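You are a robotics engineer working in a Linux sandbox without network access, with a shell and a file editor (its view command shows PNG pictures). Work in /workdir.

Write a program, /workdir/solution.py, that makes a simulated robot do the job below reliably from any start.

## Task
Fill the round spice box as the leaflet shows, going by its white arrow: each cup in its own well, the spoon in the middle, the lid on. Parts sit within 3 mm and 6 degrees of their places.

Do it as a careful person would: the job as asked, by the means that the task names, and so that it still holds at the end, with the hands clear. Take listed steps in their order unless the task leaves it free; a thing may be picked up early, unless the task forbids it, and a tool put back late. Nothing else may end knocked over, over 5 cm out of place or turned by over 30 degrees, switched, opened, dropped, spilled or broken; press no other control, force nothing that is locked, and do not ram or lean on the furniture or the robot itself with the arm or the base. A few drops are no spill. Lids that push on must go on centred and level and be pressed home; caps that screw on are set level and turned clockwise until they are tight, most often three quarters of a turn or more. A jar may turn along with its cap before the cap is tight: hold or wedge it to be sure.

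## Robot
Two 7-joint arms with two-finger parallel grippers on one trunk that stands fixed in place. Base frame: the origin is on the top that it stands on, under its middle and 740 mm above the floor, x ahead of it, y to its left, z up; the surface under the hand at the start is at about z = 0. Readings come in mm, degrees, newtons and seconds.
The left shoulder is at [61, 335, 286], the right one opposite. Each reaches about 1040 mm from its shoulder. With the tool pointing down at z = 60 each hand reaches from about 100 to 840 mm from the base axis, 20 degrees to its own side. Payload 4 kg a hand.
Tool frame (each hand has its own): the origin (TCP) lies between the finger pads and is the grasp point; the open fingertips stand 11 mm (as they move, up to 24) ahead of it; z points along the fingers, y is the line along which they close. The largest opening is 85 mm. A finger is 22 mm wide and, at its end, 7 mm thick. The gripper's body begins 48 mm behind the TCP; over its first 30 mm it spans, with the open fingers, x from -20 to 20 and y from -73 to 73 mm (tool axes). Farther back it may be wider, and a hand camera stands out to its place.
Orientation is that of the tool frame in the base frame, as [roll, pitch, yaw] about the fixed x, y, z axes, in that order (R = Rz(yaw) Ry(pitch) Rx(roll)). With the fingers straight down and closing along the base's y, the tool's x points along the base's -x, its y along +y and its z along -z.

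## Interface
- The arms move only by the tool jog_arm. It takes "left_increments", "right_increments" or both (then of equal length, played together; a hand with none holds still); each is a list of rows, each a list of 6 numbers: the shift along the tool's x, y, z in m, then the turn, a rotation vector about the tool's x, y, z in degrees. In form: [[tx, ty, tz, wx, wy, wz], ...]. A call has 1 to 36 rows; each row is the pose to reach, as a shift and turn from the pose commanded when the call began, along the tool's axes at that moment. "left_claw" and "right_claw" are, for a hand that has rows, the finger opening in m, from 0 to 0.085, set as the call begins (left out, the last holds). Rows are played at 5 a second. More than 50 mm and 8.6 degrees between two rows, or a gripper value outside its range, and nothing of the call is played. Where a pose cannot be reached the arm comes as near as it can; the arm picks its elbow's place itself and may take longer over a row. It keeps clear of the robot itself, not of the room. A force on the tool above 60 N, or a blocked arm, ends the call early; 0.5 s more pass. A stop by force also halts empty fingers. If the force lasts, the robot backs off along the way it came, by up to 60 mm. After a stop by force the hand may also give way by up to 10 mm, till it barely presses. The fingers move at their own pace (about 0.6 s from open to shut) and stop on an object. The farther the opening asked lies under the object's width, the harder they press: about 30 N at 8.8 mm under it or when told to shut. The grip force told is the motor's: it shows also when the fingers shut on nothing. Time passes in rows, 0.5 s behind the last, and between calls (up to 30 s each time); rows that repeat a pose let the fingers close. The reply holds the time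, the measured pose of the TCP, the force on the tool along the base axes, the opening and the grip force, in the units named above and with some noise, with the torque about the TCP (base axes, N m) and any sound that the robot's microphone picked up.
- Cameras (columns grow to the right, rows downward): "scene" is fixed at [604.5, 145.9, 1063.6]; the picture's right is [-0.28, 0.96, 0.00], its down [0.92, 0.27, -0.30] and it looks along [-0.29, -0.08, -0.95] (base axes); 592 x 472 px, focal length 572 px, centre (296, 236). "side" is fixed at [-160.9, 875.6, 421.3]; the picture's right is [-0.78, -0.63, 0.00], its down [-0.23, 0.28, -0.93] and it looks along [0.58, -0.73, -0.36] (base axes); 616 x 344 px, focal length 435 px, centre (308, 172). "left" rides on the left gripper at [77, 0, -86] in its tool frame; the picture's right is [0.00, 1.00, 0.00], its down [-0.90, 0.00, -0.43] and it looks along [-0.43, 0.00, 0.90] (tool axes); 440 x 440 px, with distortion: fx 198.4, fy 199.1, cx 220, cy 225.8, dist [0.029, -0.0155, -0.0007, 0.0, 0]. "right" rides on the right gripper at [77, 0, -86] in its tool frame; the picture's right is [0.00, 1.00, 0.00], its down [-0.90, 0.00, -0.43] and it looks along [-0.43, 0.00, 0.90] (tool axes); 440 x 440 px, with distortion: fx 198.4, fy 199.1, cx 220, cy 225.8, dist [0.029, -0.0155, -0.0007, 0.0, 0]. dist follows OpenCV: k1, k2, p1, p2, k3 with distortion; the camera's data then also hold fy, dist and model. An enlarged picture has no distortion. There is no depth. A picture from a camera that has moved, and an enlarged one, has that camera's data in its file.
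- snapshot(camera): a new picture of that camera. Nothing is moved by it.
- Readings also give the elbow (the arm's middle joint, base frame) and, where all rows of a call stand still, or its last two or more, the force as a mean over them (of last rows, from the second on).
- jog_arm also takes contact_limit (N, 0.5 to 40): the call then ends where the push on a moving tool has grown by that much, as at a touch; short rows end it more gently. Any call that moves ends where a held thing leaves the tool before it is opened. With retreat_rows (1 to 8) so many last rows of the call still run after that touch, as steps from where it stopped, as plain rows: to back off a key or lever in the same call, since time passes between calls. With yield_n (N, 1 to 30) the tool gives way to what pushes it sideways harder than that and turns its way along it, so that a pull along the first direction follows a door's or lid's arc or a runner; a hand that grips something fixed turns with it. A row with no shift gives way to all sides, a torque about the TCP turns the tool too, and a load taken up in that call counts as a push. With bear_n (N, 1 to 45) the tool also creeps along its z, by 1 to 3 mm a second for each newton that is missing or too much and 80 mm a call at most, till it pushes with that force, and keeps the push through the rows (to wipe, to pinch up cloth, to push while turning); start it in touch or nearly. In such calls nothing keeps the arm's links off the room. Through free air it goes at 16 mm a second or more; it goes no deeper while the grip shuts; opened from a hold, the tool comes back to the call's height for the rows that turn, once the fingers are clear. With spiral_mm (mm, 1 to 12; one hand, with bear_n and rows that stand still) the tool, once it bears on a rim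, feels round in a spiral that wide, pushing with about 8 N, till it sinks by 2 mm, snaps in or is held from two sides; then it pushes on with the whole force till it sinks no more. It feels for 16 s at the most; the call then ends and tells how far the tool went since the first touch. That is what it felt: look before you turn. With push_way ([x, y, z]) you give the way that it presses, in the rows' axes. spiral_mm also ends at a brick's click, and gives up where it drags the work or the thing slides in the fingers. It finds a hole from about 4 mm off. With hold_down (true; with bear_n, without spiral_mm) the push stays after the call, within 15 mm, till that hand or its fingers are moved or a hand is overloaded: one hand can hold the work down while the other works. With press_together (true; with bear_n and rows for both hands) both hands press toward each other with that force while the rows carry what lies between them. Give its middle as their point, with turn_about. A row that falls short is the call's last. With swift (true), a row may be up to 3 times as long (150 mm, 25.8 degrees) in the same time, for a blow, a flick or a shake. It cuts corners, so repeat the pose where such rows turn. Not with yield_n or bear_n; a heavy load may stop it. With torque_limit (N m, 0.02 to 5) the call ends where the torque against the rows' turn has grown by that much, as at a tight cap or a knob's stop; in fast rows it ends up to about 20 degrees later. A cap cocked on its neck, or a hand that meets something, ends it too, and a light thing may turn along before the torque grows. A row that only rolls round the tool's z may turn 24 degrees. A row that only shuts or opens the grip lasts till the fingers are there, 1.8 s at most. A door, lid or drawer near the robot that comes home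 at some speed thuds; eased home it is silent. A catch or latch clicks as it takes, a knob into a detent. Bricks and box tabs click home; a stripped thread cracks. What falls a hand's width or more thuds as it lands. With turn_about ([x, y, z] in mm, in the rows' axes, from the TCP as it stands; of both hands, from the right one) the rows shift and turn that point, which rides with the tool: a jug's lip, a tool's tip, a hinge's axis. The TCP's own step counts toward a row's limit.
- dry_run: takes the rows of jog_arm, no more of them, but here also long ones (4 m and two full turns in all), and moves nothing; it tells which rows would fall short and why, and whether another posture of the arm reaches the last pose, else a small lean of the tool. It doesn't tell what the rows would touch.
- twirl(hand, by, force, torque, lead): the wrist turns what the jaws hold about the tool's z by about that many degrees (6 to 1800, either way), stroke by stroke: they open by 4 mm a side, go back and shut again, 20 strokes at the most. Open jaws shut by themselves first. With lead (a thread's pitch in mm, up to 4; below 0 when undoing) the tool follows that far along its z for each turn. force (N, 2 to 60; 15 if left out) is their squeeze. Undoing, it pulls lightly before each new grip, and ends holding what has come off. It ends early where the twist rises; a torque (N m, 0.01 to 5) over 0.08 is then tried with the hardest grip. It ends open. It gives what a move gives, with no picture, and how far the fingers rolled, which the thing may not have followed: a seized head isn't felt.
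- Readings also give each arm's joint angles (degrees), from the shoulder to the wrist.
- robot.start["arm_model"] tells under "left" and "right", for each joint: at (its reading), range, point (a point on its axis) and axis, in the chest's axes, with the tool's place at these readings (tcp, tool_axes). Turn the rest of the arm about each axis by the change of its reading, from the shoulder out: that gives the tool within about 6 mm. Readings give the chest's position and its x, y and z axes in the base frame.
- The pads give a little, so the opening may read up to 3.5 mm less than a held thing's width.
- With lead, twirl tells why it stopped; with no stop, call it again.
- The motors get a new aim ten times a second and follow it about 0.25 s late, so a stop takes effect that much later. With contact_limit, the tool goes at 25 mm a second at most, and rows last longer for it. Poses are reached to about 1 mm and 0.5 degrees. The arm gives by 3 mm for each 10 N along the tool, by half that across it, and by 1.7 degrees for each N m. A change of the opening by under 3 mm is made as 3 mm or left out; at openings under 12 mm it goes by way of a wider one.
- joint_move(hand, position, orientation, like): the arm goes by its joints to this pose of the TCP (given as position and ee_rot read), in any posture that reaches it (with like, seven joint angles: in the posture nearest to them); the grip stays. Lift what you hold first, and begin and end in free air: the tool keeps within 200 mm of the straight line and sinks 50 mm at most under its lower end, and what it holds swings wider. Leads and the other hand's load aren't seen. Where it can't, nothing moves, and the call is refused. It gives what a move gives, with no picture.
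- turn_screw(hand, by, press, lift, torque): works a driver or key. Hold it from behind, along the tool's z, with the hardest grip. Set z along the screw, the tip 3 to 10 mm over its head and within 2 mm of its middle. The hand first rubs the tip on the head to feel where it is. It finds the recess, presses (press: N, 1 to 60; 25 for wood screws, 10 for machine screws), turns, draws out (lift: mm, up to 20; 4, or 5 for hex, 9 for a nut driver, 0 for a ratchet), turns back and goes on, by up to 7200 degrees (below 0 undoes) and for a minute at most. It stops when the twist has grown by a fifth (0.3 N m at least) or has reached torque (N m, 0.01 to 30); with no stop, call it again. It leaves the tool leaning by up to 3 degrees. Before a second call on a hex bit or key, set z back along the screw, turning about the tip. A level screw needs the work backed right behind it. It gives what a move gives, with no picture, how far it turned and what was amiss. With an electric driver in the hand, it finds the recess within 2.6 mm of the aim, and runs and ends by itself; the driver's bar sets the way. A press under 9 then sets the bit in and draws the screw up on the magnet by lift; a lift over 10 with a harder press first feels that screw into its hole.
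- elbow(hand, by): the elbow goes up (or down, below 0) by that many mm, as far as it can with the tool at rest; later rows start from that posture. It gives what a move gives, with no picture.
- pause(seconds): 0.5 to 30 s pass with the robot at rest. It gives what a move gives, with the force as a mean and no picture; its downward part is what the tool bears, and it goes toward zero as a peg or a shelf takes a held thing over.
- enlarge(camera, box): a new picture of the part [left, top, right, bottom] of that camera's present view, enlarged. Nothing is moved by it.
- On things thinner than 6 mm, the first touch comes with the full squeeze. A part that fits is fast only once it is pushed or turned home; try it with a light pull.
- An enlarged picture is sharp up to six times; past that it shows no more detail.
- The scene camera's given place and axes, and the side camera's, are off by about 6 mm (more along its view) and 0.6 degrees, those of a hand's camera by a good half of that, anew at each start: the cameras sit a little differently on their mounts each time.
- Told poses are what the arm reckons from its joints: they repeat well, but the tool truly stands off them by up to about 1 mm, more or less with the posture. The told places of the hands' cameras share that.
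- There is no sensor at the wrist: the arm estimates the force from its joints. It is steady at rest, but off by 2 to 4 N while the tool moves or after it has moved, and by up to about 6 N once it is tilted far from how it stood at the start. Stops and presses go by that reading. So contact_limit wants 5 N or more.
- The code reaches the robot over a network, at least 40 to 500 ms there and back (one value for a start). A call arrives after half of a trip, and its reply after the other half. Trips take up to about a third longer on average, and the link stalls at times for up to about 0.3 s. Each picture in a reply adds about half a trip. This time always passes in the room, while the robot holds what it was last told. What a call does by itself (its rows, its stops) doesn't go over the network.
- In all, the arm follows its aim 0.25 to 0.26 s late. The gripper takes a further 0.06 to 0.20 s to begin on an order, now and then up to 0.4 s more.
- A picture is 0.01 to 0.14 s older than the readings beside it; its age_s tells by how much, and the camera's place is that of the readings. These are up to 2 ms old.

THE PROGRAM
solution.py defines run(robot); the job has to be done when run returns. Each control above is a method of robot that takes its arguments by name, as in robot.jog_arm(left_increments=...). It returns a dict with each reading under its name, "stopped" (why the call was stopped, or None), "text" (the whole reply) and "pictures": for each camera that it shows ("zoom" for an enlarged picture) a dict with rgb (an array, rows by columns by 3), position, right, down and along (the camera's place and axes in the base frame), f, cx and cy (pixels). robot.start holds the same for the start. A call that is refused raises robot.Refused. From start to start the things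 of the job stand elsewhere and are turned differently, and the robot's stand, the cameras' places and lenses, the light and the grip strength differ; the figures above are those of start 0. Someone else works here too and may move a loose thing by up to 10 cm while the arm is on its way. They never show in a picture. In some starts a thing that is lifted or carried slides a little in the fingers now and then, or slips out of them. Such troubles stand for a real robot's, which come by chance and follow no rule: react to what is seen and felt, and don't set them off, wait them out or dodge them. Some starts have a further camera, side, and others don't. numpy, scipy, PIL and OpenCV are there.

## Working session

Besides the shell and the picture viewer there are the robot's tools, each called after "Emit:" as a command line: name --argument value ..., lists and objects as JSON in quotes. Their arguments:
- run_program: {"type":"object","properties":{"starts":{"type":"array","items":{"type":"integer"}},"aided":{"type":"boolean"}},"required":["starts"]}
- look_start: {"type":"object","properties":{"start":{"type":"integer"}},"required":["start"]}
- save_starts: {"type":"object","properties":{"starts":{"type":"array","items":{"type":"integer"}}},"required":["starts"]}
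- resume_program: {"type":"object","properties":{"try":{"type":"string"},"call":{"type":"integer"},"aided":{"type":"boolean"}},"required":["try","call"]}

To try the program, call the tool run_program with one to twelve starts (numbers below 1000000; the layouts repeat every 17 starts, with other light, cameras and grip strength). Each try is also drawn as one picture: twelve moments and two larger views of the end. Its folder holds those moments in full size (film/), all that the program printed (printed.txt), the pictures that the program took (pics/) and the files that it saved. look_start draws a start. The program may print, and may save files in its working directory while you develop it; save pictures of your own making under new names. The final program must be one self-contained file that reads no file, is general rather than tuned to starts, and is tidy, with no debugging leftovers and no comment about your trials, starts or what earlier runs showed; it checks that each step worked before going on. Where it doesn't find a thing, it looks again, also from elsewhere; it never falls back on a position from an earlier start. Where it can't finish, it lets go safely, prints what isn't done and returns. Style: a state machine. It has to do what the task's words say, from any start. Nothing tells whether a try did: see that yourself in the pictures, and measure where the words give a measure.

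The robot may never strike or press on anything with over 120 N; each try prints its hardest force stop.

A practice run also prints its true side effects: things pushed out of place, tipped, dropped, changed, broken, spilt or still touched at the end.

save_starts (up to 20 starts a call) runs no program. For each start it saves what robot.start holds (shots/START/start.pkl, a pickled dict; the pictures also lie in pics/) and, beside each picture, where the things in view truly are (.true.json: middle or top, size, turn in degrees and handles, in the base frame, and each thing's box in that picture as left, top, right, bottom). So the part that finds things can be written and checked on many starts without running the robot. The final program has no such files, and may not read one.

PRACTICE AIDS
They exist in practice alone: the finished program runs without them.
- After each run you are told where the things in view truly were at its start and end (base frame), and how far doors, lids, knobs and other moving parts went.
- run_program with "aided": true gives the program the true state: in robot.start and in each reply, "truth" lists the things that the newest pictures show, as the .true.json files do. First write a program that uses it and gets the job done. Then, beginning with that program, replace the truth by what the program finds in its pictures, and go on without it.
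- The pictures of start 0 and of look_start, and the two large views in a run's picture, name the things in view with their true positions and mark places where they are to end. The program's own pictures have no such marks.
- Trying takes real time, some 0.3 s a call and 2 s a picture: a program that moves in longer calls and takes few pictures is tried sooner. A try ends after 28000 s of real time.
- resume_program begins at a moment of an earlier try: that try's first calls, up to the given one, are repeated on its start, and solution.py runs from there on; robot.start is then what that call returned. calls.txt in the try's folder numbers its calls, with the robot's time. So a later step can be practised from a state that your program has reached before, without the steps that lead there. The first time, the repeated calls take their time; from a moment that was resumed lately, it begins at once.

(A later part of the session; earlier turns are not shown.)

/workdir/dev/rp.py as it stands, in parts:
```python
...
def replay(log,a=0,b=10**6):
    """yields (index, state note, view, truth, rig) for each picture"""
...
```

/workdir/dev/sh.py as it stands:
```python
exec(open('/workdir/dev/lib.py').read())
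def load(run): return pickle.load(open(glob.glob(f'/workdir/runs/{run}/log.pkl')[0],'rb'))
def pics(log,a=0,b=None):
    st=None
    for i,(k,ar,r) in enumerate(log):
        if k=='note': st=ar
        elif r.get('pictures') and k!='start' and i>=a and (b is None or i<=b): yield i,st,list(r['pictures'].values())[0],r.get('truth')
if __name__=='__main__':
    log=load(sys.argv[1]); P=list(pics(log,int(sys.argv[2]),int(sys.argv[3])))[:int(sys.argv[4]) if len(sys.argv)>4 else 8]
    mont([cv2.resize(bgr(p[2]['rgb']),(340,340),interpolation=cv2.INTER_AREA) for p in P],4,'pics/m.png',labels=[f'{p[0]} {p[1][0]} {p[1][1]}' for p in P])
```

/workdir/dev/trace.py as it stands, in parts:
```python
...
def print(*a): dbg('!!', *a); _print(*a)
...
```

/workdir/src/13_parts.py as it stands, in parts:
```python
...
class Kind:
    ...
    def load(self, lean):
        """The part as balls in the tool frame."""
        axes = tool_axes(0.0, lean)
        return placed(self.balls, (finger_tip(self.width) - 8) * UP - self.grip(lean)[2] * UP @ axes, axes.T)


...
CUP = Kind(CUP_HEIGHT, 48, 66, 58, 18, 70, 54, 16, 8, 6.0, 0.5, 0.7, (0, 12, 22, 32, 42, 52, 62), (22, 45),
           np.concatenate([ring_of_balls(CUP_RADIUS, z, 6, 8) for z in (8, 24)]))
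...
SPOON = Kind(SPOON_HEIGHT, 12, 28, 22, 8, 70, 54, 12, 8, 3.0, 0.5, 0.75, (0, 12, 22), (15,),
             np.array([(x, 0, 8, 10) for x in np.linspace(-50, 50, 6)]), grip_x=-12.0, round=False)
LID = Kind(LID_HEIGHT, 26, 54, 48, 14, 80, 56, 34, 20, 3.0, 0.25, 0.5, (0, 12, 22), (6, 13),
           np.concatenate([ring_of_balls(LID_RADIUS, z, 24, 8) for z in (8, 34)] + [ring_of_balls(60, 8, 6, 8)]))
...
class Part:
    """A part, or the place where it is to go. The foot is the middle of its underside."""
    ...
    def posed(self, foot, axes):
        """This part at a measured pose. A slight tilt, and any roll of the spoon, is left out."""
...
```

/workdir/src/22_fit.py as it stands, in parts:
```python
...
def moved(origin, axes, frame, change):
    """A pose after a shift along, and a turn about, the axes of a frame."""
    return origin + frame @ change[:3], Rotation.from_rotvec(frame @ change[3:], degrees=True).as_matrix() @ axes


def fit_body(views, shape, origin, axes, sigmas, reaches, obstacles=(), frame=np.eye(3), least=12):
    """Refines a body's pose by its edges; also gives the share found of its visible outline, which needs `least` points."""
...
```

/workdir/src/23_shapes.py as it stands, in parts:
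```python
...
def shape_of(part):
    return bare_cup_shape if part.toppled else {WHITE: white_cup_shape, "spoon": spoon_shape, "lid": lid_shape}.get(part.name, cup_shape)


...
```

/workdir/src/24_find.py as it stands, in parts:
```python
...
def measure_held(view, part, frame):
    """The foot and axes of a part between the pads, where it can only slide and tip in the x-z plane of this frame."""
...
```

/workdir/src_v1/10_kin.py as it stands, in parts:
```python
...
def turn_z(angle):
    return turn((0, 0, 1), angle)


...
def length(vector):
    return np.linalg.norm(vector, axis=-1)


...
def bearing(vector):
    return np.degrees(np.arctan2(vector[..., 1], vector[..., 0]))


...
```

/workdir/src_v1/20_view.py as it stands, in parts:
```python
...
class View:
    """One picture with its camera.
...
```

```bash
cd /workdir; cat src/60_job.py
```

```text
# ---------------------------------------------------------------- the job

class State(Enum):
    """Each state is carried out by the method of Job that has its name, which gives the next one."""
    SURVEY = "survey"
    CHOOSE = "choose"
    SEARCH = "search"
    SCAN = "scan"
    CALIBRATE = "calibrate"
    APPROACH = "approach"
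    INSPECT = "inspect"
    GRASP = "grasp"
    CARRY = "carry"
    ALIGN = "align"
    SEAT = "seat"
    RELEASE = "release"
    VERIFY = "verify"
    SET_DOWN = "set_down"
    RECOVER = "recover"
    GIVE_UP = "give_up"
    FINISH = "finish"
    DONE = "done"


class Job:
    MOST_VISITS = 20  # to one state, for one thing

    def __init__(self, robot):
        self.rig = Rig(robot)
        self.bench = Bench(self.rig)
        self.random = np.random.default_rng()
        self.visits = Counter()
        self.wanted = "leaflet"   # the thing that is being dealt with
        self.hand = None
        self.pick = None          # the planned grasp
        self.shunned = []         # yaws of grasps that failed on this part
        self.other_hand = False   # whether to try the hand that is farther from it
        self.held = None          # the part in the fingers, at the place where it was taken
        self.grip = None          # its foot and axes in the tool frame
        self.seat_pose = None

    def run(self):
        state = State.SURVEY
        while state is not State.DONE:
            self.visits[self.wanted, state] += 1
            if self.visits[self.wanted, state] > self.MOST_VISITS and state is not State.CHOOSE:
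                state = State.GIVE_UP
            try:
                state = getattr(self, state.value)()
            except (Setback, ArithmeticError, LookupError, ValueError, cv2.error) as setback:
                print(f"{self.wanted}: {setback}")
                state = {State.GIVE_UP: State.FINISH, State.FINISH: State.DONE}.get(state, State.RECOVER)
        left = self.bench.left_to_do()
        print("Not done: " + ", ".join(left) if left else "The box is filled and its lid is on.")

    # Moves that several states share.

    def planner(self, but=None):
        return Planner(self.hand.arm, self.bench.obstacles(but) + self.rig.other(self.hand).obstacles())

    def use(self, hand):
        """Goes on with this hand, once the other is out of its way."""
        if not self.rig.other(hand).parked:
            self.park(self.rig.other(hand))
        self.hand = hand

    def travel(self, postures):
        """Takes the empty hand to the first of these postures that it has a clear way to."""
        for joints in postures[:4]:
            path = self.planner().joint_path(self.hand.joints, joints, self.hand.width)
            if path is not None:
                return self.hand.swing(path)
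        raise Setback(f"the {self.hand.name} arm has no clear way")

    def travel_to(self, poses, costs=0.0):
        """Takes the empty hand to whichever of these poses suits best."""
        index, joints, crowded = self.planner().postures(poses, 85)
        costs = (costs + np.zeros(len(poses)))[index] + crowded + 0.1 * np.abs(joints - self.hand.joints).sum(-1) + 0.2 * np.abs(joints[:, 2])
        self.travel(joints[np.argsort(costs)])

    def park(self, hand):
        self.hand, side = hand, np.sign(hand.arm.base[1])
        poses = np.array([(*(hand.arm.base + reach * heading(side * out) + 330 * UP), side * out + yaw, 0)
                          for yaw in (90, -90, 180) for out in (0, 20, 40, 60, 80) for reach in (200, 260)])
        self.travel_to(poses, 500 * ~self.bench.on_table(poses, 120) - 0.5 * side * poses[:, 1])
        hand.parked = True

    def retreat(self, distance):
        """Draws the hand back, upward or along the tool, whichever is freer."""
        pose, planner = self.hand.pose, self.planner(self.wanted)
        ways = np.array([share * distance * way for share in (1, 0.5) for way in (UP, -pose_axes(pose)[:, 2])])
        ends = shifted(pose, ways)
        taken, costs = planner.track(np.array([self.hand.joints] * len(ways)), spread(pose + 0 * ends, ends, 5)[:, 1:])
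        self.hand.shift(ways[np.argmin(costs + planner.arm_cost(taken[:, 2:], self.hand.width) - 2 * length(ways))])

    def lift_clear(self):
        self.retreat(max(self.held.kind.carry_height - self.in_hand().foot[2], 2.0))

    def close_up(self, part):
        return self.hand.close_up(part.top, 130 if part.kind is LID else 55)

    def examine(self, part):
        """The part as the hand's camera measures it, from a second side too unless it stands as thought; None if it is not there."""
        views, others = [self.close_up(part)], self.bench.neighbours(part.name) if part.toppled else []
        found = measure(views, part, others)
        if found.share < part.kind.sure_share or abs(found.pitch - part.pitch) > 3 or part.toppled:
            pose = self.hand.pose
            sides = shifted(pose, np.outer((35, -35), pose_axes(pose)[:, 1]))
            self.hand.glide([sides[self.planner().hand_cost(sides[:, None], self.hand.width).argmin()]])
            views.append(self.close_up(part))
            self.hand.glide([pose])
            found = measure(views, part, others, tipped=not part.toppled)
        if part.toppled:
            doubt = openness(views, found.reversed(), self.hand.table_tone, others) - openness(views, found, self.hand.table_tone, others)
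            return None if found.share < 0.5 else found.reversed() if doubt > 0.5 else found
        if found.share > part.kind.least_share and (part.kind is not CUP or spice_of(views[0], found, self.hand.table_tone) == part.name):
            return found
        return None

    def plan_pick(self, part):
        """The best grasp from which a part can be put in its place, or else set down for a new grasp; None if there is none."""
        picks = []
        for goal in [self.bench.goal(part.name)] * (not part.toppled) + self.bench.resting_places(part):
            for lean in part.leans():
                picks += filter(None, [self.planner(part.name).pick(part, goal, lean, self.hand.joints, self.shunned)])
                if picks and min(pick.cost for pick in picks) < 110 + 3 * lean * (not part.toppled):
                    break
            if picks:
                break
        return min(picks, key=lambda pick: pick.cost + pick.lean, default=None)

    def in_hand(self):
        """The held part where it is now, as far as that is known."""
        foot, axes = self.grip
        return self.held.posed(self.hand.position + self.hand.axes @ foot, self.hand.axes @ axes)

    def note_grip(self, foot, axes):
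        self.grip = (foot - self.hand.position) @ self.hand.axes, self.hand.axes.T @ axes

    def bring(self, goals):
        """Carries the held part over the first of these places that it has a clear way to; False if there is none."""
        planner, joints, part = self.planner(), self.hand.joints, self.in_hand()
        for goal in goals:
            _, corners, cost = planner.carry(joints[None], self.hand.pose[None], np.zeros(1), part, goal)
            if cost < BLOCKED:
                if part.name in SPICES:
                    corners = planner.skirt(joints, corners, cost, part, goal, self.bench.hazard)
                self.hand.glide(corners[1:])
                return True
        return False

    def check_grip(self):
        if not self.hand.holds(self.held.kind):
            raise Setback("it is no longer in the fingers")

    # The states.

    def survey(self):
        """Takes in the first pictures, moves both arms out of the scene camera's way and looks again."""
        if self.hand is None:
            for hand in (None, *self.rig.hands.values()):
                self.bench.look(hand, picture=self.rig.robot.start["pictures"][hand.name if hand else "scene"])
        for name in reversed(HANDS):
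            self.park(self.rig.hands[name])
        self.bench.look()
        return State.CHOOSE

    def choose(self):
        """Picks the next thing to deal with, and the hand for it."""
        bench = self.bench
        if not bench.left_to_do():
            return State.FINISH
        wanted = "leaflet" if not bench.wells else "box" if not bench.box else bench.left_to_do()[0]
        if wanted != self.wanted:
            self.wanted, self.shunned, self.other_hand = wanted, [], False
        if wanted not in bench.loose:
            return State.SCAN if wanted in bench.scanned else State.SEARCH
        hand = self.rig.nearest([bench.loose[wanted].foot, bench.box[0]])
        self.use(self.rig.other(hand) if self.other_hand else hand)
        return State.APPROACH if self.hand.calibrated else State.CALIBRATE

    def search(self):
        """Looks for a missing thing, from the place where a hand's camera sees most of its likely places."""
        if self.visits[self.wanted, State.SEARCH] % 4 == 2:
            self.park(self.hand)
            self.bench.look(wanted=self.wanted)
            return State.CHOOSE
        places = self.bench.likely_places(self.wanted, self.random)
        self.use(self.rig.nearest(places[:3]))
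        hand, blocking = self.hand, self.planner().obstacles + [column(self.hand.arm.base, 54, 230)]
        places = places[np.argsort(length(places - hand.arm.base))[:3 * len(places) // 4 + 4]]
        spots = self.random.choice(places, 100)[:, :2] + self.random.normal(0, 120, (100, 2))
        poses = np.column_stack([spots, self.random.uniform((160, 0, 0), (330, 360, 15), (100, 3))])
        poses = poses[self.bench.on_table(poses, 20)]
        poses = poses[np.unique(self.planner().postures(poses, 85)[0])]
        seen = []
        for pose in poses:
            view = hand.camera.carried(pose[:3], pose_axes(pose))
            toward = view.position - places
            worth = view.shows(places, 30) * (toward[:, 2] > 0.45 * length(toward)) * np.minimum(1, 1.5 / np.abs(view.grain(places))) ** 2
            seen.append(np.mean(worth * ~hidden(view, places, blocking + gripper_blocks(pose[:3], pose_axes(pose), hand.width))))
        self.travel_to(poses, -1000 * np.array(seen))
        hand.set_opening(85)
        self.bench.look(hand, self.wanted)
        return State.CHOOSE

    def scan(self):
        """Looks from four sides at a place where a fallen part may lie."""
        bench, name, views = self.bench, self.wanted, []
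        place = bench.next_scan(name)
        self.use(self.rig.nearest([place, bench.box[0]]))
        hand = self.hand
        if not hand.calibrated:
            bench.scanned[name].pop()
            return State.CALIBRATE
        for side in (135, 45, -45, -135):
            yaws = bearing(place - hand.arm.base) + side + np.array([0, -20, 20])
            poses = np.array([(*(place + out * heading(yaw) + z * UP), yaw, lean) for yaw in yaws
                              for out, z, lean in ((35, 150, -15), (50, 150, 0), (0, 190, 0))])
            with suppress(Setback):
                self.travel_to(poses, 15.0 * (np.arange(len(poses)) % 3))
            hand.set_opening(85)
            if name in bench.look(hand, name):
                return State.CHOOSE
            views.append(hand.close_up(place + CUP_RADIUS * UP, SCAN_RADIUS + 20))
        if name in SPICES:
            bench.note_bare_cup(name, place, views, hand.table_tone)
        return State.CHOOSE if name in bench.loose else State.SEARCH

    def calibrate(self):
        """Views the box from three sides, to learn both its exact place and how the hand's camera sits."""
        hand, bench, views = self.hand, self.bench, []
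        for side in (100, 180, 260):
            yaw = bearing(bench.box[0] - hand.arm.base) + side
            self.travel_to(np.array([(*(bench.box[0] + z * UP), yaw + off, 0) for z in (150, 180) for off in (0, -15, 15, -30, 30)]))
            hand.set_opening(85)
            bench.look(hand)
            views.append(hand.close_up(bench.box[0] + BOX_TOP * UP, 135))
        mount, origin, axes, share = calibrate(views, box_shape(bench.filled()), *bench.box, bench.contents())
        if share < 0.4:
            raise Setback("the views of the box disagree")
        hand.camera.remount(mount)
        hand.calibrated, bench.box = True, (origin, axes)
        return State.CHOOSE

    def approach(self):
        """Plans a grasp and goes there. A toppled cup with no room for turning it is first lifted out as it lies."""
        part = self.bench.loose[self.wanted]
        self.pick = self.plan_pick(part)
        if part.pitch > 70 and (not self.pick or self.pick.crowding > 35):
            self.pick = self.plan_pick(part.recast(CUP_BY_ENDS if part.pitch < 110 else CUP_BY_FOOT)) or self.pick
        if not self.pick:
            self.shunned, self.other_hand = [], not self.other_hand
            if not self.other_hand:
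                self.bench.doubt(part.name)
            raise Setback(f"the {self.hand.name} hand has no way to grasp it")
        self.travel([self.pick.joints])
        self.hand.glide([self.pick.hover], opening=self.pick.part.opening)
        return State.INSPECT

    def inspect(self):
        """Looks whether the part and its neighbours are where the plan has them, and measures the part."""
        bench, name, pick = self.bench, self.wanted, self.pick
        expected = bench.loose[name]
        bench.look(self.hand, name)
        if length((bench.loose[name].top - expected.top)[:2]) > 25:
            return State.CHOOSE
        found = self.examine(bench.loose[name])
        if not found:
            bench.doubt(name)
            raise Setback("it is not where it was seen")
        bench.loose[name], part = found, found.recast(pick.part.kind)
        turn_needed = min(wrapped(part.grasp_yaws() - pick.grasp[3]), key=abs)
        grasp = part.grasps(pick.grasp[3:4] + turn_needed * (not part.kind.round or abs(turn_needed) > 5), pick.lean)[0]
        way = spread(shifted(grasp, -part.kind.hover * pose_axes(grasp)[:, 2]), grasp, 4)
        if length(grasp - pick.grasp) > 10 or self.planner(name).hand_cost(way, part.opening) > pick.crowding + 25:
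            return State.APPROACH
        pick.part, pick.grasp = part, grasp
        return State.GRASP

    def grasp(self):
        """Goes down to the part, with a last look on the way, shuts the fingers on it and lifts it."""
        hand, part, grasp = self.hand, self.pick.part, self.pick.grasp
        hand.glide([shifted(grasp, -30 * pose_axes(grasp)[:, 2])])
        if not part.toppled and measure([self.close_up(part)], part, []).share < 0.4 * part.share:
            raise Setback("it has been moved")
        hand.feel(grasp)
        if length(hand.position - grasp[:3]) > 4:
            self.shunned.append(grasp[3])
            raise Setback("the fingers met something on their way down")
        hand.set_opening(part.kind.width - 10)
        if not hand.holds(part.kind):
            hand.set_opening(part.opening)
            raise Setback("the fingers did not get hold of it")
        del self.bench.loose[part.name]
        self.held, self.shunned, self.other_hand = part, [], False
        self.note_grip(part.foot, part.axes)
        hand.glide(part.lifts(grasp[3:4], self.pick.lean, self.pick.backward)[0, 1:], stride=12)
        return State.CARRY

    def carry(self):
        """Brings the part over its place."""
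        self.check_grip()
        return State.ALIGN if not self.held.toppled and self.bring([self.bench.goal(self.wanted)]) else State.SET_DOWN

    def align(self):
        """Measures the box and the held part with the same camera, and works out the tool's pose for seating it."""
        self.check_grip()
        hand, bench, part = self.hand, self.bench, self.in_hand()
        pose, shadow = hand.pose, [] if part.kind is LID else [rod(part.foot + 8 * UP, part.foot + 24 * UP, 33)]
        view = hand.close_up(hand.position, 400)
        if not bench.track_box(view, shadow):
            self.retreat(60)
            bench.look()
            bench.look(hand)
            raise Setback("the box is not where it was")
        goal = bench.goal(part.name)
        if length((goal.foot - part.foot)[:2]) > 15 or (not part.kind.round and abs(wrapped(goal.yaw - part.yaw)) > 8):
            return State.CARRY
        frame = turn_z(pose[3])
        foot, axes = measure_held(view if part.kind is LID else self.close_up(part), part, frame)
        self.note_grip(foot, axes)
        pitch = np.degrees(np.arctan2(frame[:, 0] @ axes[:, 2], axes[2, 2]))
        yaw = pose[3] + (0 if part.kind.round else wrapped(goal.yaw - bearing(axes[:, 0])))
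        lean = pose[4] + pitch * (abs(pitch) > 2)
        self.seat_pose = np.append(goal.foot - tool_axes(yaw, lean) @ self.grip[0], [yaw, lean])
        return State.SEAT

    def seat(self):
        """Lowers the part till it rests. If it stops short it is lifted and aligned again; the second time, grasped anew."""
        hand, pose, kind = self.hand, self.seat_pose, self.held.kind
        tries = self.visits[self.wanted, State.SEAT]
        hand.glide([shifted(pose, (hand.pose[2] - pose[2]) * UP)])
        if hand.feel(shifted(pose, kind.entry * UP), stride=5):
            hand.feel(shifted(pose, -4 * UP), stride=2, limit=kind.press)
        if kind.slack < hand.position[2] - pose[2] < kind.entry and tries % 4 == 0:
            hand.spiral()
        self.check_grip()
        if hand.position[2] < pose[2] + kind.slack:
            return State.RELEASE
        print(f"{self.wanted}: it did not go all the way down")
        self.lift_clear()
        return State.CARRY if tries % 2 else State.SET_DOWN

    def release(self):
        self.hand.set_opening(self.held.kind.release)
        self.bench.loose[self.wanted], self.held = self.bench.goal(self.wanted), None
        self.retreat(60)
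        return State.VERIFY

    def verify(self):
        """Measures the part in its place, against the box as the same camera sees it."""
        bench, name = self.bench, self.wanted
        bench.track_box(self.hand.close_up(self.hand.position, 400), [] if name == "lid" else bench.loose[name].obstacles())
        goal = bench.goal(name)
        part = self.examine(goal)
        if not part:
            bench.note_fall(name, goal.foot)
            raise Setback("it is not in its place")
        if length(part.foot - goal.foot) > part.kind.slack or part.pitch or (not part.kind.round and abs(wrapped(part.yaw - goal.yaw)) > 5):
            bench.loose[name] = part
            raise Setback("it does not sit well in its place")
        del bench.loose[name]
        bench.seated.append(name)
        return State.CHOOSE

    def set_down(self):
        """Sets the held part down on a free place or, with no way to one, on what lies under it."""
        self.bring(self.bench.resting_places(self.in_hand()))
        self.hand.feel(shifted(self.hand.pose, -(self.in_hand().foot[2] + 5) * UP))
        part, self.held = self.in_hand(), None
        self.bench.loose[part.name] = part.settled()
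        self.hand.set_opening(part.kind.release)
        self.retreat(60)
        return State.CHOOSE

    def recover(self):
        """After a setback: goes on with what is still held, or draws back and looks what has become of it."""
        if self.held and self.hand.holds(self.held.kind):
            self.lift_clear()
            return State.CARRY
        if self.held:
            self.bench.note_fall(self.held.name, self.hand.position)
            self.held = None
        if self.hand.position[2] < 160:
            self.retreat(70)
        self.bench.look(self.hand, self.wanted)
        return State.CHOOSE

    def give_up(self):
        if self.held and self.hand.holds(self.held.kind):
            self.set_down()
        elif self.hand.position[2] < 160:
            self.retreat(70)
        return State.FINISH

    def finish(self):
        self.park(self.hand)
        return State.DONE


def run(robot):
    Job(robot).run()
```

```bash
cd /workdir; cat dev/theld.py; echo ------; cat dev/rp.py; echo ------; cat dev/trace.py; echo -----; cat dev/inj_drop.py; echo ----; cat dev/inj_topple.py; echo; cat dev/ed.py; cat dev/sum.py
```

```text
exec(open('/workdir/dev/rp.py').read())
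np.set_printoptions(precision=1,suppress=True,linewidth=200)
def key(n): return {'spoon':'spice spoon','lid':'clear lid'}.get(n,n+' cup')
for run in sys.argv[1:]:
    log=load(run)
    notes=[i for i,(k,a,r) in enumerate(log) if k=='note' and a[0]=='align']
    for i in notes[:int(os.environ.get('N',99))]:
        st=log[i][1]; d=st[3]
        vs=[]
        for x in replay(log,i,i+2):
            vs.append((x[2],x[3],x[4].hands[st[2]].position,x[4].hands[st[2]].axes))
            if x[0]>=i+2: break
        if len(vs)<(1 if st[1]=='lid' else 2): continue
        view,truth,pos,ax=vs[-1]
        un=lambda p: p and Part(p[0],globals()[p[1]],*p[2:])
        held=un(d['held']); part=held.posed(pos+ax@d['grip'][0],ax@d['grip'][1])
        frame=turn_z(bearing(ax[:,1])+90)
        def fit(foot,axes):
            for _ in range(2): foot,axes,share=fit_body([view],shape_of(part,True),foot,axes,np.array([4,0.7,4,1,6,1]),(6,4,3,2,1.5,1),frame=frame)
            return foot,axes,share
        a=fit(part.foot,part.axes)
        fits=[a]+[fit(*moved(part.foot,part.axes,frame,np.array([x,0,0,0,p,0.]))) for x,p in ((5,0),(-5,0),(0,7),(0,-7))]
        b=max(fits,key=lambda f:f[2])
        t=[t for t in truth if t['name']==key(st[1])]; bx=[t for t in truth if t['name']=='spice box']
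        if not t: continue
        off=np.array(bx[0]['centre'])-d['box'][0]-(0,0,10) if bx else 0
        e=lambda f:(f[0]+part.kind.height/2*f[1][:,2]+off-t[0]['centre'])@frame
        if a[2]<0.9 or b[2]>a[2]+0.04 or st[1]=='spoon': print(run,i,st[1],'tilt',t[0]['tilt'],'one',e(a),round(a[2],2),'multi',e(b),round(b[2],2))
------
exec(open('/workdir/dev/sh.py').read().split("if __name__")[0])
import time
class Fake:
    Refused=Exception
    def __init__(s,st): s.start=st
def replay(log,a=0,b=10**6):
    """yields (index, state note, view, truth, rig) for each picture"""
    rig=Rig(Fake(log[0][2])); st=None
    if a==0:
        for c in ('scene','left','right'): yield 0,None,rig.survey(rig.hands.get(c),log[0][2]['pictures'][c]),log[0][2].get('truth'),rig
    for i,(k,ar,r) in enumerate(log):
        if k=='note': st=ar
        elif k!='start':
            if 'left_position' in r: rig.readings=r
            if a<=i<=b and k in('snapshot','enlarge'):
                h=rig.hands.get(ar['camera'])
                if h and len(st)>3: h.camera.remount(st[3]['mounts'][h.name])
                yield i,st,(rig.survey(h,r['pictures'][ar['camera']]) if k=='snapshot' else View(r['pictures']['zoom'],h.camera.mount if h else np.zeros(6),h.gripper() if h else ())),r.get('truth'),rig
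def job_at(log,i):
    """rebuilds the Job as it was at note i"""
    st=log[i][1]; d=st[3]; j=Job(Fake(log[0][2])); j.rig.readings=d['readings']
    for n,h in j.rig.hands.items(): h.camera.remount(d['mounts'][n]); h.aim=(h.position,h.axes); h.parked=True
    j.bench.__dict__.update({k:v for k,v in d['bench'].items() if k!='rig'})
    un=lambda p: p and Part(p[0],globals()[p[1]],*p[2:])
    j.bench.loose={p[0]:un(p) for p in d['parts']}; j.held=un(d['held']); j.grip=d['grip']; j.shunned=d['shunned']; j.wanted=st[1]; j.hand=j.rig.hands[st[2]]
    return j
------


# ---- development wrapper
import pickle, sys, time, traceback
np.set_printoptions(precision=1, suppress=True, linewidth=200)
LOG = []
OUT = open('out.txt', 'w')
_print = print
def dbg(*a): _print(*a, file=OUT, flush=True)
def print(*a): dbg('!!', *a); _print(*a)
class Recorder:
    def __init__(self, robot):
        self._r = robot; self.start = robot.start; self.Refused = robot.Refused
        LOG.append(('start', {}, robot.start))
    def __getattr__(self, name):
        def f(**k):
            r = getattr(self._r, name)(**k)
            LOG.append((name, k, r))
            if name in ('jog_arm', 'joint_move') and r['stopped'] and 'as much as was asked' not in r['stopped']: dbg('   #', len(LOG)-1, name, 'stopped:', r['stopped'])
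            return r
        return f
KINDS = [k for k, v in list(globals().items()) if isinstance(v, Kind)]
def traced(state):
    f = getattr(Job, state.value, None)
    if f is None: return
    def g(self):
        t = time.process_time(); n = len(LOG)
        b = copy(self.bench); b.rig = None
        extra = {k: v for k, v in pickle.loads(pickle.dumps({**b.__dict__, 'loose': {}})).items()} if state in (State.APPROACH, State.CARRY, State.SET_DOWN) else {}
        pack = lambda p: p and (p.name, [k for k in KINDS if globals()[k] is p.kind][0], p.foot, p.yaw, p.pitch, p.share)
        LOG.append(('note', (state.value, self.wanted, self.hand and self.hand.name, dict(readings=self.rig.readings, box=self.bench.box,
                    loose={k: (p.foot, p.yaw) for k, p in self.bench.loose.items()}, mounts={k: h.camera.mount for k, h in self.rig.hands.items()}, table=self.bench.table, bench=extra,
                    parts=[pack(p) for p in self.bench.loose.values()], held=pack(self.held), grip=self.grip, shunned=list(self.shunned))), {}))
        try: return f(self)
        except Setback: raise
        except Exception:
            dbg('!! EXC', traceback.format_exc()[-700:]); raise
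        finally:
            x = ''
            if state is State.APPROACH and self.pick: x = f'{self.pick.grasp} lean {self.pick.lean:.0f} {[k for k in KINDS if globals()[k] is self.pick.part.kind][0]} crowd {self.pick.crowding:.0f} cost {self.pick.cost:.0f}'
            if state is State.INSPECT and self.wanted in self.bench.loose: p = self.bench.loose[self.wanted]; x = f'{p.foot} yaw {p.yaw:.0f} pitch {p.pitch:.0f}'
            if state is State.SCAN and self.wanted in self.bench.loose: p = self.bench.loose[self.wanted]; x = f'middle {p.middle} yaw {p.yaw:.0f} pitch {p.pitch:.0f}'
            if state is State.SEAT: x = f'{min([np.array(r[self.hand.name + "_position"]) for k, a, r in LOG[n:] if k == "jog_arm"], key=lambda p: p[2]) - self.seat_pose[:3]} w {self.hand.width}'
            if state is State.SURVEY: x = f'wells {self.bench.wells} missing {[n for n in self.bench.left_to_do() if n not in self.bench.loose]}'
            if state is State.CALIBRATE: x = f'{np.round(self.hand.camera.mount, 2).tolist()} {self.bench.box[0]}'
            if state is not State.CHOOSE: dbg(f'{n} t={self.rig.readings["clock"]:.0f} cpu={time.process_time()-t:.1f} {self.wanted} {state.value} {x}')
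    setattr(Job, state.value, g)
for s in State: traced(s)
_fit = fit_body
def fit_body(view, shape, origin, axes, *a, **k):
    o, ax, q = _fit(view, shape, origin, axes, *a, **k)
    who = sys._getframe(1).f_code.co_name
    if (who == 'measure' and a[1][0] == 4) or (who == 'fit_box' and sys._getframe(2).f_code.co_name == 'track_box'):
        dbg(f'      {who} at {o} d={o-origin} rot={Rotation.from_matrix(ax @ axes.T).as_rotvec(degrees=True)} share={q:.2f}')
    return o, ax, q
_held = measure_held
def measure_held(view, part, frame):
    o, ax = _held(view, part, frame); dbg(f'      held at {o} d={(o-part.foot)@frame} rot={Rotation.from_matrix(ax @ part.axes.T).as_rotvec(degrees=True)@frame}'); return o, ax
_ftc, _open = find_bare_cup, openness
def find_bare_cup(*a):
    p = _ftc(*a); dbg(f'      toppled {p.middle} yaw {p.yaw:.0f} pitch {p.pitch:.0f} share {p.share:.2f}'); return p
def openness(v, p, *a):
    q = _open(v, p, *a); dbg(f'      openness yaw {p.yaw:.0f}: {q:.2f}'); return q
def run(robot):
    try:
        if 'inject' in globals(): inject()
        Job(Recorder(robot)).run()
    except Exception:
        print(traceback.format_exc()[-900:])
    finally: pickle.dump(LOG, open('log.pkl', 'wb'))
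-----

def inject():
    """Drops parts, each once, at a random place on the way that was planned."""
    rng = np.random.default_rng(); done = set(); bring = Job.bring
    def dropping(self, goals):
        if self.wanted in done or self.held.toppled or self.wanted not in WHICH: return bring(self, goals)
        done.add(self.wanted); hand = self.hand
        def cut(corners, **k):
            del hand.glide
            steps = hand.steps(corners, 22.0)[:-2]; k = rng.integers(1, len(steps))
            for poses in np.array_split(np.vstack([steps[:k], steps[k - 1:k]]), -(-(k + 1) // 28)):
                if not hand.jog(poses): raise Setback(hand.trouble)
            hand.set_opening(self.held.kind.release)
            r = self.rig.call('snapshot', camera='scene'); r2 = self.rig.call('snapshot', camera=hand.name)
            key = {'spoon': 'spice spoon', 'lid': 'clear lid'}.get(self.wanted, self.wanted + ' cup')
            t = [t for t in r.get('truth', []) + r2.get('truth', []) if t['name'] == key][-1:]
            raise Setback(f'DROP {k}/{len(steps)} ' + ' '.join(f"{t['centre']} tilt {t.get('tilt')}" for t in t))
        hand.glide = cut
        try: return bring(self, goals)
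        finally: hand.__dict__.pop('glide', None)
    Job.bring = dropping
WHICH = [*SPICES, 'spoon', 'lid']
----

def inject():
    """Drops every cup once, half over the edge of another thing."""
    rng = np.random.default_rng(); done = Counter(); bring = Job.bring
    def dropping(self, goals):
        if done[self.wanted] >= 3 or self.held.toppled or self.wanted not in SPICES or False: return bring(self, goals)
        part = self.in_hand(); b = self.bench
        cups = [p.foot for p in b.loose.values() if p.kind is CUP] + [b.goal(n).foot for n in b.seated]
        if self.wanted != WHITE and not done[self.wanted] and rng.random() < SKIP: done[self.wanted] = 9; return bring(self, goals)
        done[self.wanted] += 1
        for _ in range(10):
            spot = cups[rng.integers(len(cups))] + rng.uniform(27, 40) * heading(rng.uniform(0, 360))
            _, corners, cost = self.planner().carry(self.hand.joints[None], self.hand.pose[None], np.zeros(1), part, Part(part.name, CUP, at_height(spot, 50)))
            if cost < BLOCKED: break
        else: return bring(self, goals)
        self.hand.glide(corners[1:]); self.hand.set_opening(self.held.kind.release)
        r = self.rig.call('snapshot', camera='scene'); r2 = self.rig.call('snapshot', camera=self.hand.name)
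        t = [t for t in r.get('truth', []) + r2.get('truth', []) if t['name'] == self.wanted + ' cup'][-1:]
        if t and t[0].get('tilt', 0) > 15: done[self.wanted] = 9
        raise Setback(f'DROP at {np.round(spot[:2])} ' + ' '.join(f"{t['centre']} tilt {t.get('tilt')}" for t in t))
    Job.bring = dropping
LIMIT, SKIP = 8, 0.6

def sub(p,a,b):
    import glob
    p=glob.glob(f'/workdir/src/{p}*')[0] if p[0].isdigit() else p
    s=open(p).read(); assert s.count(a)==1,(p,a,s.count(a)); open(p,'w').write(s.replace(a,b))
import sys,glob,re
for d in sorted(glob.glob(f'/workdir/runs/{sys.argv[1]}_*'),key=lambda d:int(d.split('start')[1])):
    L=open(d+'/out.txt').read().splitlines(); ev=[]
    from collections import Counter
    c=Counter(); last=''
    for l in L:
        m=re.match(r'(\d+) t=(\d+) cpu=([\d.]+) (.*?) (survey|search|scan|calibrate|approach|inspect|grasp|carry|align|seat|release|verify|set_down|recover|give_up|finish)',l)
        if m:
            c[m[4],m[5]]+=1; last=m[1]
            if float(m[3])>14: ev.append(f'slow {m[4]} {m[5]} {m[3]}')
        if l.startswith('!!') and 'is filled' not in l: ev.append(f'[{last}]'+re.sub(r'stopped in row \d+ \(\w+ hand\): |; the commanded.*','',l[3:])[:110])
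    rep=[f'{a} {b}x{n}' for (a,b),n in c.items() if (n>1 and b in('approach','align','calibrate')) or b in('search','scan')]
    print(d.split('/')[-1],'OK' if L and 'is filled' in L[-1] else 'FAIL','|',', '.join(rep),'|',' ; '.join(ev))
```

```bash
cd /workdir; cat dev/tslide.py; ls runs | tr '\n' ' '; df -h /workdir | tail -1
```

```text
exec(open('/workdir/dev/rp.py').read())
def key(n): return {'spoon':'spice spoon','lid':'clear lid'}.get(n,n+' cup')
ims=[];labs=[]
for d in sorted(sum([glob.glob(f'/workdir/runs/{a}*') for a in sys.argv[1:]],[])):
    run=d.split('/')[-1]; log=load(run); g=None
    for i,(k,a,r) in enumerate(log):
        if k=='note': st=a; continue
        if k=='jog_arm' and st[0] in('grasp','carry'):
            t=[t for t in r.get('truth',[]) if t['name']==key(st[1])]
            if not t: continue
            h=st[2]; ax=Rotation.from_euler('xyz',r[h+'_ee_rot'],degrees=True).as_matrix(); rel=(np.array(t[0]['centre'])-r[h+'_position'])@ax
            if st[0]=='grasp' and h+'_claw' in a: g=rel
            elif g is not None and log[i+1][0]=='note' and log[i+1][1][0]=='align':
                if np.abs(rel-g).max()>1.6 or t[0]['tilt']>1: print(run,i,st[1],np.round(rel-g,1),t[0]['tilt'])
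                g=None
        if k=='enlarge' and st[1]==WHITE and st[0] in('inspect','align') and log[i+1][0]=='note' and run[-3:] in('307','309','313','315'):
            ims.append(cv2.resize(bgr(r['pictures']['zoom']['rgb']),(400,400),interpolation=cv2.INTER_AREA)); labs.append(f'{run[-3:]} {i} {st[0]}')
mont(ims[:12],4,'/workdir/pics/m.png',labels=labs[:12])
002_start6 003_start13 004_start13 006_start3 007_start9 008_start13 009_start13 010_start13 011_start0 011_start1 011_start2 011_start4 011_start5 011_start6 012_start4 013_start10 013_start11 013_start12 013_start14 013_start15 013_start16 013_start5 013_start6 013_start7 013_start8 014_start11 014_start6 014_start7 015_start102 015_start103 015_start104 015_start105 016_start11 016_start2 016_start7 017_start2 017_start20 017_start26 017_start7 021_start217 021_start221 021_start7 022_start300 022_start301 022_start302 022_start303 022_start304 022_start305 022_start306 022_start307 023_start308 023_start309 023_start310 023_start311 023_start312 023_start313 023_start314 023_start315 023_start316 024_start309 024_start310 024_start317 024_start318 024_start319 024_start320 024_start321 024_start322 024_start323 024_start324 /dev/vda        252G  6.6G   75G   9% /
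```

```bash
cd /workdir; export OMP_NUM_THREADS=1; cat > dev/theld2.py <<'E'
exec(open('/workdir/dev/rp.py').read())
np.set_printoptions(precision=1,suppress=True,linewidth=200)
def key(n): return {'spoon':'spice spoon','lid':'clear lid'}.get(n,n+' cup')
cases=[]
for d in sorted(sum([glob.glob(f'/workdir/runs/{a}*') for a in sys.argv[1:]],[])):
    run=d.split('/')[-1]; log=load(run)
    notes=[i for i,(k,a,r) in enumerate(log) if k=='note' and a[0]=='align']
    for i in notes:
        st=log[i][1]; d=st[3]; vs=[]
        for x in replay(log,i,i+2):
            vs.append((x[2],x[3],x[4].hands[st[2]].position,x[4].hands[st[2]].axes))
            if x[0]>=i+2: break
        if len(vs)<(1 if st[1]=='lid' else 2): continue
        view,truth,pos,ax=vs[-1]
        un=lambda p: p and Part(p[0],globals()[p[1]],*p[2:])
        held=un(d['held']); part=held.posed(pos+ax@d['grip'][0],ax@d['grip'][1])
        frame=turn_z(bearing(ax[:,1])+90)
        t=[t for t in truth if t['name']==key(st[1])]; bx=[t for t in vs[0][1] if t['name']=='spice box']
        if not t or not bx: continue
        off=np.array(bx[0]['centre'])-d['box'][0]-(0,0,10)
        view.image=view.image.astype(np.uint8)
        cases.append((run,i,st[1],view.__dict__,(part.name,part.foot,part.yaw,part.pitch),frame,np.array(t[0]['centre'])-off,t[0]['tilt'],np.degrees(np.arctan2(ax[2,0],-ax[2,2]))))
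pickle.dump(cases,open('/workdir/held_cases.pkl','wb')); print(len(cases))
E
time python dev/theld2.py 022 023 024; ls -la held_cases.pkl
```

```text
291
-rw-r--r-- 1 agent agent 172652561 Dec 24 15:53 held_cases.pkl
real	0m5.555s
user	0m3.318s
sys	0m1.785s
```

```bash
cd /workdir; export OMP_NUM_THREADS=1; cat > dev/theld3.py <<'E'
exec(open('/workdir/dev/rp.py').read())
np.set_printoptions(precision=1,suppress=True,linewidth=200)
cases=pickle.load(open('/workdir/held_cases.pkl','rb'))
def v2(view, part, frame):
    def fit(foot, axes):
        return fit_body([view], shape_of(part), foot, axes, np.array([3, 0.7, 4, 1, 6, 1]), (6, 4, 3, 2, 1.5, 1), frame=frame)
    best = fit(*fit(part.foot, part.axes)[:2]); al=[best]
    for x,z,tip in ((0,-4,0),(0,-8,0),(5,0,0),(-5,0,0),(0,0,7),(0,0,-7),(0,-5,7),(0,-5,-7),(5,0,7),(5,0,-7),(-5,0,7),(-5,0,-7)):
        al.append(fit(*fit(*moved(part.foot, part.axes, frame, np.array([x, 0, z, 0, tip, 0.0])))[:2]))
    return al
for run,i,name,vd,p,frame,true,tilt,lean in cases:
    view=View.__new__(View); view.__dict__.update(vd); view.image=view.image.astype(np.float32)
    part=Part(p[0],{'spoon':SPOON,'lid':LID}.get(p[0],CUP),*p[1:])
    e=lambda f:(f[0]+part.kind.height/2*f[1][:,2]-true)@frame
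    a=measure_held(view,part,frame); e0=e((part.foot,part.axes))
    if length(e(a)[:2])>1.0 or abs(e(a)[2])>2 or length(e0)>3:
        print(run,i,name,'tilt',tilt,'lean',round(lean),'prior',e0,'now',e(a))
        al=v2(view,part,frame); seen=[]
        for f in al:
            if not any(length(e(f)-s)<0.7 for s in seen):
                seen.append(e(f)); print('       ',e(f),'tip',round(float(np.degrees(np.arctan2(frame[:,0]@f[1][:,2],f[1][2,2]))),1),round(f[2],2))
E
time python dev/theld3.py | head -120
```

```text
022_start300 221 rock sugar tilt 0 lean 12 prior [0.1 0.7 3.5] now [-0.2  0.3 -0. ]
        [-0.2  0.3 -0. ] tip -0.4 0.91
        [0.3 0.4 0.6] tip -1.4 0.89
        [8.3 0.9 7.1] tip 9.9 0.39
        [0.7 0.4 1.2] tip -2.2 0.9
        [-1.2  0.3  0.1] tip 2.6 0.79
022_start301 109 clove tilt 0 lean 0 prior [-0.8  0.7  0.1] now [-0.7  0.8 -0. ]
        [-0.7  0.8 -0. ] tip 0.1 1.0
        [-1.8  0.9 -5.9] tip -4.4 0.56
        [-0.1  0.7  0.5] tip -0.5 1.0
        [-1.2  0.8 -0.5] tip 0.7 1.0
        [4.2 0.6 3.8] tip 6.3 0.46
        [-2.   0.8 -1.2] tip 1.6 1.0
022_start302 150 dried peel tilt 0 lean 0 prior [0.4 1.1 0.2] now [ 0.7  0.8 -0.1]
        [ 0.7  0.8 -0.1] tip 0.2 1.0
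        [-0.6  0.8 -6.4] tip -3.9 0.92
        [1.2 0.8 0.4] tip -0.4 1.0
        [-1.8  0.8 -0.5] tip 5.5 0.71
        [-4.9  1.2  1.3] tip -3.5 0.29
022_start302 204 rock sugar tilt 0 lean 12 prior [-0.4  1.2 -0.6] now [ 1.2  0.7 -0.5]
        [ 1.2  0.7 -0.5] tip -0.1 0.81
        [ 0.1  0.7 -0.4] tip 3.1 0.77
        [1.2 0.8 0.8] tip 1.0 0.74
        [1.7 0.7 0. ] tip -1.0 0.82
        [-0.8  0.8 -1.5] tip 4.9 0.7
022_start302 258 spoon tilt 0 lean 0 prior [ 0.7 -0.8 -0.5] now [ 1.1 -0.6  0.2]
        [ 1.1 -0.6  0.2] tip 0.0 1.0
        [ 0.2 -0.6 -1.4] tip 1.3 0.91
        [-1.  -0.8 -5.4] tip -0.3 0.56
        [ 5.  -0.6  1.5] tip 2.9 0.69
        [-3.7 -0.6 -2.1] tip -2.5 0.68
        [ 0.7 -0.6 -0.5] tip 0.7 1.0
        [ 1.3 -0.9 -3.9] tip 6.8 0.49
        [ 0.6 -0.6 -3.8] tip -4.7 0.74
        [ 6.5 -0.6  0.7] tip 6.3 0.68
        [ 2.6 -0.6 -0.5] tip -6.6 0.78
        [-3.8 -0.6  0.8] tip 5.7 0.42
        [-5.7 -0.5 -0.9] tip -6.4 0.67
022_start302 301 lid tilt 0 lean 0 prior [-0.3 -1.4  0. ] now [-0.2 -1.  -0.4]
        [-0.2 -1.  -0.4] tip -0.2 0.84
        [-7.6 -1.4  0.7] tip -3.2 0.4
        [-3.  -1.1 -0.7] tip 6.2 0.32
        [-8.  -1.8 -0.4] tip -5.9 0.44
022_start303 133 clove tilt 0 lean 0 prior [-0.6  1.   0.1] now [-0.5  1.  -0.1]
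        [-0.5  1.  -0.1] tip 0.1 1.0
        [3.4 1.  2.9] tip 4.6 0.48
        [0.3 1.  0.7] tip -0.8 1.0
        [-1.4  0.9 -0.9] tip 1.1 1.0
        [-5.2  0.8 -3.3] tip -6.1 0.5
022_start303 187 dried peel tilt 0 lean 0 prior [1.8 0.3 0.5] now [1.9 0.3 0.1]
        [1.9 0.3 0.1] tip 0.2 1.0
        [ 0.6  0.2 -6.1] tip -4.1 0.85
        [ 1.   0.3 -0.6] tip 1.5 0.9
        [6.  0.3 3.2] tip 5.4 0.52
        [2.8 0.3 0.9] tip -0.7 1.0
        [ 0.3  0.3 -0.8] tip 2.8 0.88
022_start303 260 rock sugar tilt 0 lean 32 prior [-3.1  3.1 -0.2] now [-1.8  3.  -1. ]
        [-1.8  3.  -1. ] tip 1.6 0.95
        [-2.1  3.  -1.7] tip 3.2 0.9
        [-1.   3.  -0.5] tip -4.6 0.82
        [-2.9  3.  -1.6] tip 8.7 0.84
022_start303 290 chilli tilt 0 lean 0 prior [-2.8  1.9 -0.3] now [-2.9  2.1 -0.7]
        [-2.9  2.1 -0.7] tip 0.5 1.0
        [-3.9  2.  -6.7] tip -4.3 0.58
        [-2.3  2.1 -0.2] tip -0.2 1.0
        [-1.8  2.1  0.3] tip -0.7 1.0
        [-3.8  2.  -1.6] tip 1.6 1.0
        [-6.9  2.  -3.5] tip -5.4 0.52
022_start303 317 spoon tilt 1 lean 0 prior [ 1.2  0.1 -0.2] now [ 0.1  0.2 -3.2]
        [ 1.   0.3 -0.7] tip 2.0 0.72
        [ 0.4  0.1 -4.4] tip 0.9 0.64
        [-0.1  0.2 -7.1] tip -0.0 0.68
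        [ 6.3  0.3 -0.6] tip 0.2 0.33
        [ 0.1  0.2 -3.2] tip 4.8 0.91
        [ 0.5  0.3 -2.2] tip 3.6 0.84
        [ 2.   0.3 -1.5] tip -3.9 0.57
        [-0.4  0.1 -4.5] tip 6.5 0.91
        [ 1.3  0.1 -5.7] tip -4.8 0.62
        [6.3 0.4 0.7] tip 9.4 0.44
        [ 3.3  0.3 -0.5] tip -8.4 0.55
        [-0.3  0.2 -2.1] tip 11.3 0.72
        [-3.6  0.2 -0.2] tip -6.0 0.37
022_start304 294 spoon tilt 0 lean 0 prior [-0.4 -1.5 -1.1] now [ 0.5 -1.   0.2]
        [ 0.5 -1.   0.2] tip 0.2 0.97
        [-0.7 -1.1 -2.1] tip 2.1 0.94
        [-2.  -1.3 -8.2] tip -2.7 0.51
        [ 3.9 -1.   1.4] tip 2.8 0.72
        [-4.9 -1.1 -2.2] tip -2.9 0.65
        [-0.1 -1.  -1. ] tip 1.2 0.91
        [-2.  -1.1  0.3] tip -3.1 0.73
        [-0.1 -1.3 -4.9] tip 7.6 0.49
        [ 5.3 -1.1  0.2] tip 6.5 0.68
        [ 2.  -1.1 -1.3] tip -7.8 0.8
        [-4.6 -1.2 -1.1] tip 6.3 0.25
        [-6.5 -1.1 -1. ] tip -6.5 0.62
022_start305 70 rose petal tilt 1 lean 32 prior [ 0.3 -0.9  1.9] now [-0.9 -0.8 -0.9]
        [-0.9 -0.8 -0.9] tip -2.2 0.88
        [ 6.  -0.8  1.8] tip 0.9 0.27
        [-2.1 -0.8 -1.7] tip 3.3 0.92
        [-0.3 -0.8 -0.3] tip -4.9 0.83
        [ 7.  -0.6  0.3] tip 7.1 0.29
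        [ 0.4 -0.8  0.6] tip -8.0 0.81
        [-2.9 -0.8 -1.5] tip 7.4 0.92
        [-6.2 -1.1  0.8] tip -6.7 0.35
022_start305 114 clove tilt 0 lean 0 prior [ 0.4 -1.3  3. ] now [-0.1 -0.9  0.1]
        [-0.1 -0.9  0.1] tip 0.6 1.0
        [ 2.4 -1.3  2.7] tip -1.4 0.71
        [ 6.3 -1.   5.7] tip 8.7 0.56
        [ 3.  -1.4  3.3] tip -2.1 0.71
        [-1.7 -0.9 -0.9] tip 3.4 0.81
        [-6.1 -1.2  1.9] tip -6.8 0.38
022_start305 172 dried peel tilt 0 lean 0 prior [ 1.1  0.3 -0.2] now [1.4 0.3 0.7]
        [0.7 0.3 0.2] tip 0.1 0.88
        [-0.5  0.3 -6.2] tip -4.4 0.88
        [1.4 0.3 0.7] tip -0.8 1.0
        [-0.6  0.3 -0.3] tip 2.4 0.9
        [ 0.1  0.3 -5.6] tip -5.0 0.92
        [8.4 0.2 1.6] tip 9.3 0.56
        [2.1 0.3 1.4] tip -1.6 0.98
022_start305 323 lid tilt 0 lean 0 prior [0.6 0.6 0.3] now [ 0.9  0.8 -0.2]Traceback (most recent call last):
  File "/workdir/dev/theld3.py", line 21, in <module>
    seen.append(e(f)); print('       ',e(f),'tip',round(float(np.degrees(np.arctan2(frame[:,0]@f[1][:,2],f[1][2,2]))),1),round(f[2],2))
                       ~~~~~^^^^^^^^^^^^^^^^^^^^^^^^^^^^^^^^^^^^^^^^^^^^^^^^^^^^^^^^^^^^^^^^^^^^^^^^^^^^^^^^^^^^^^^^^^^^^^^^^^^^^^^^^^^
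BrokenPipeError: [Errno 32] Broken pipe

real	1m9.543s
user	1m9.177s
sys	0m0.274s
```

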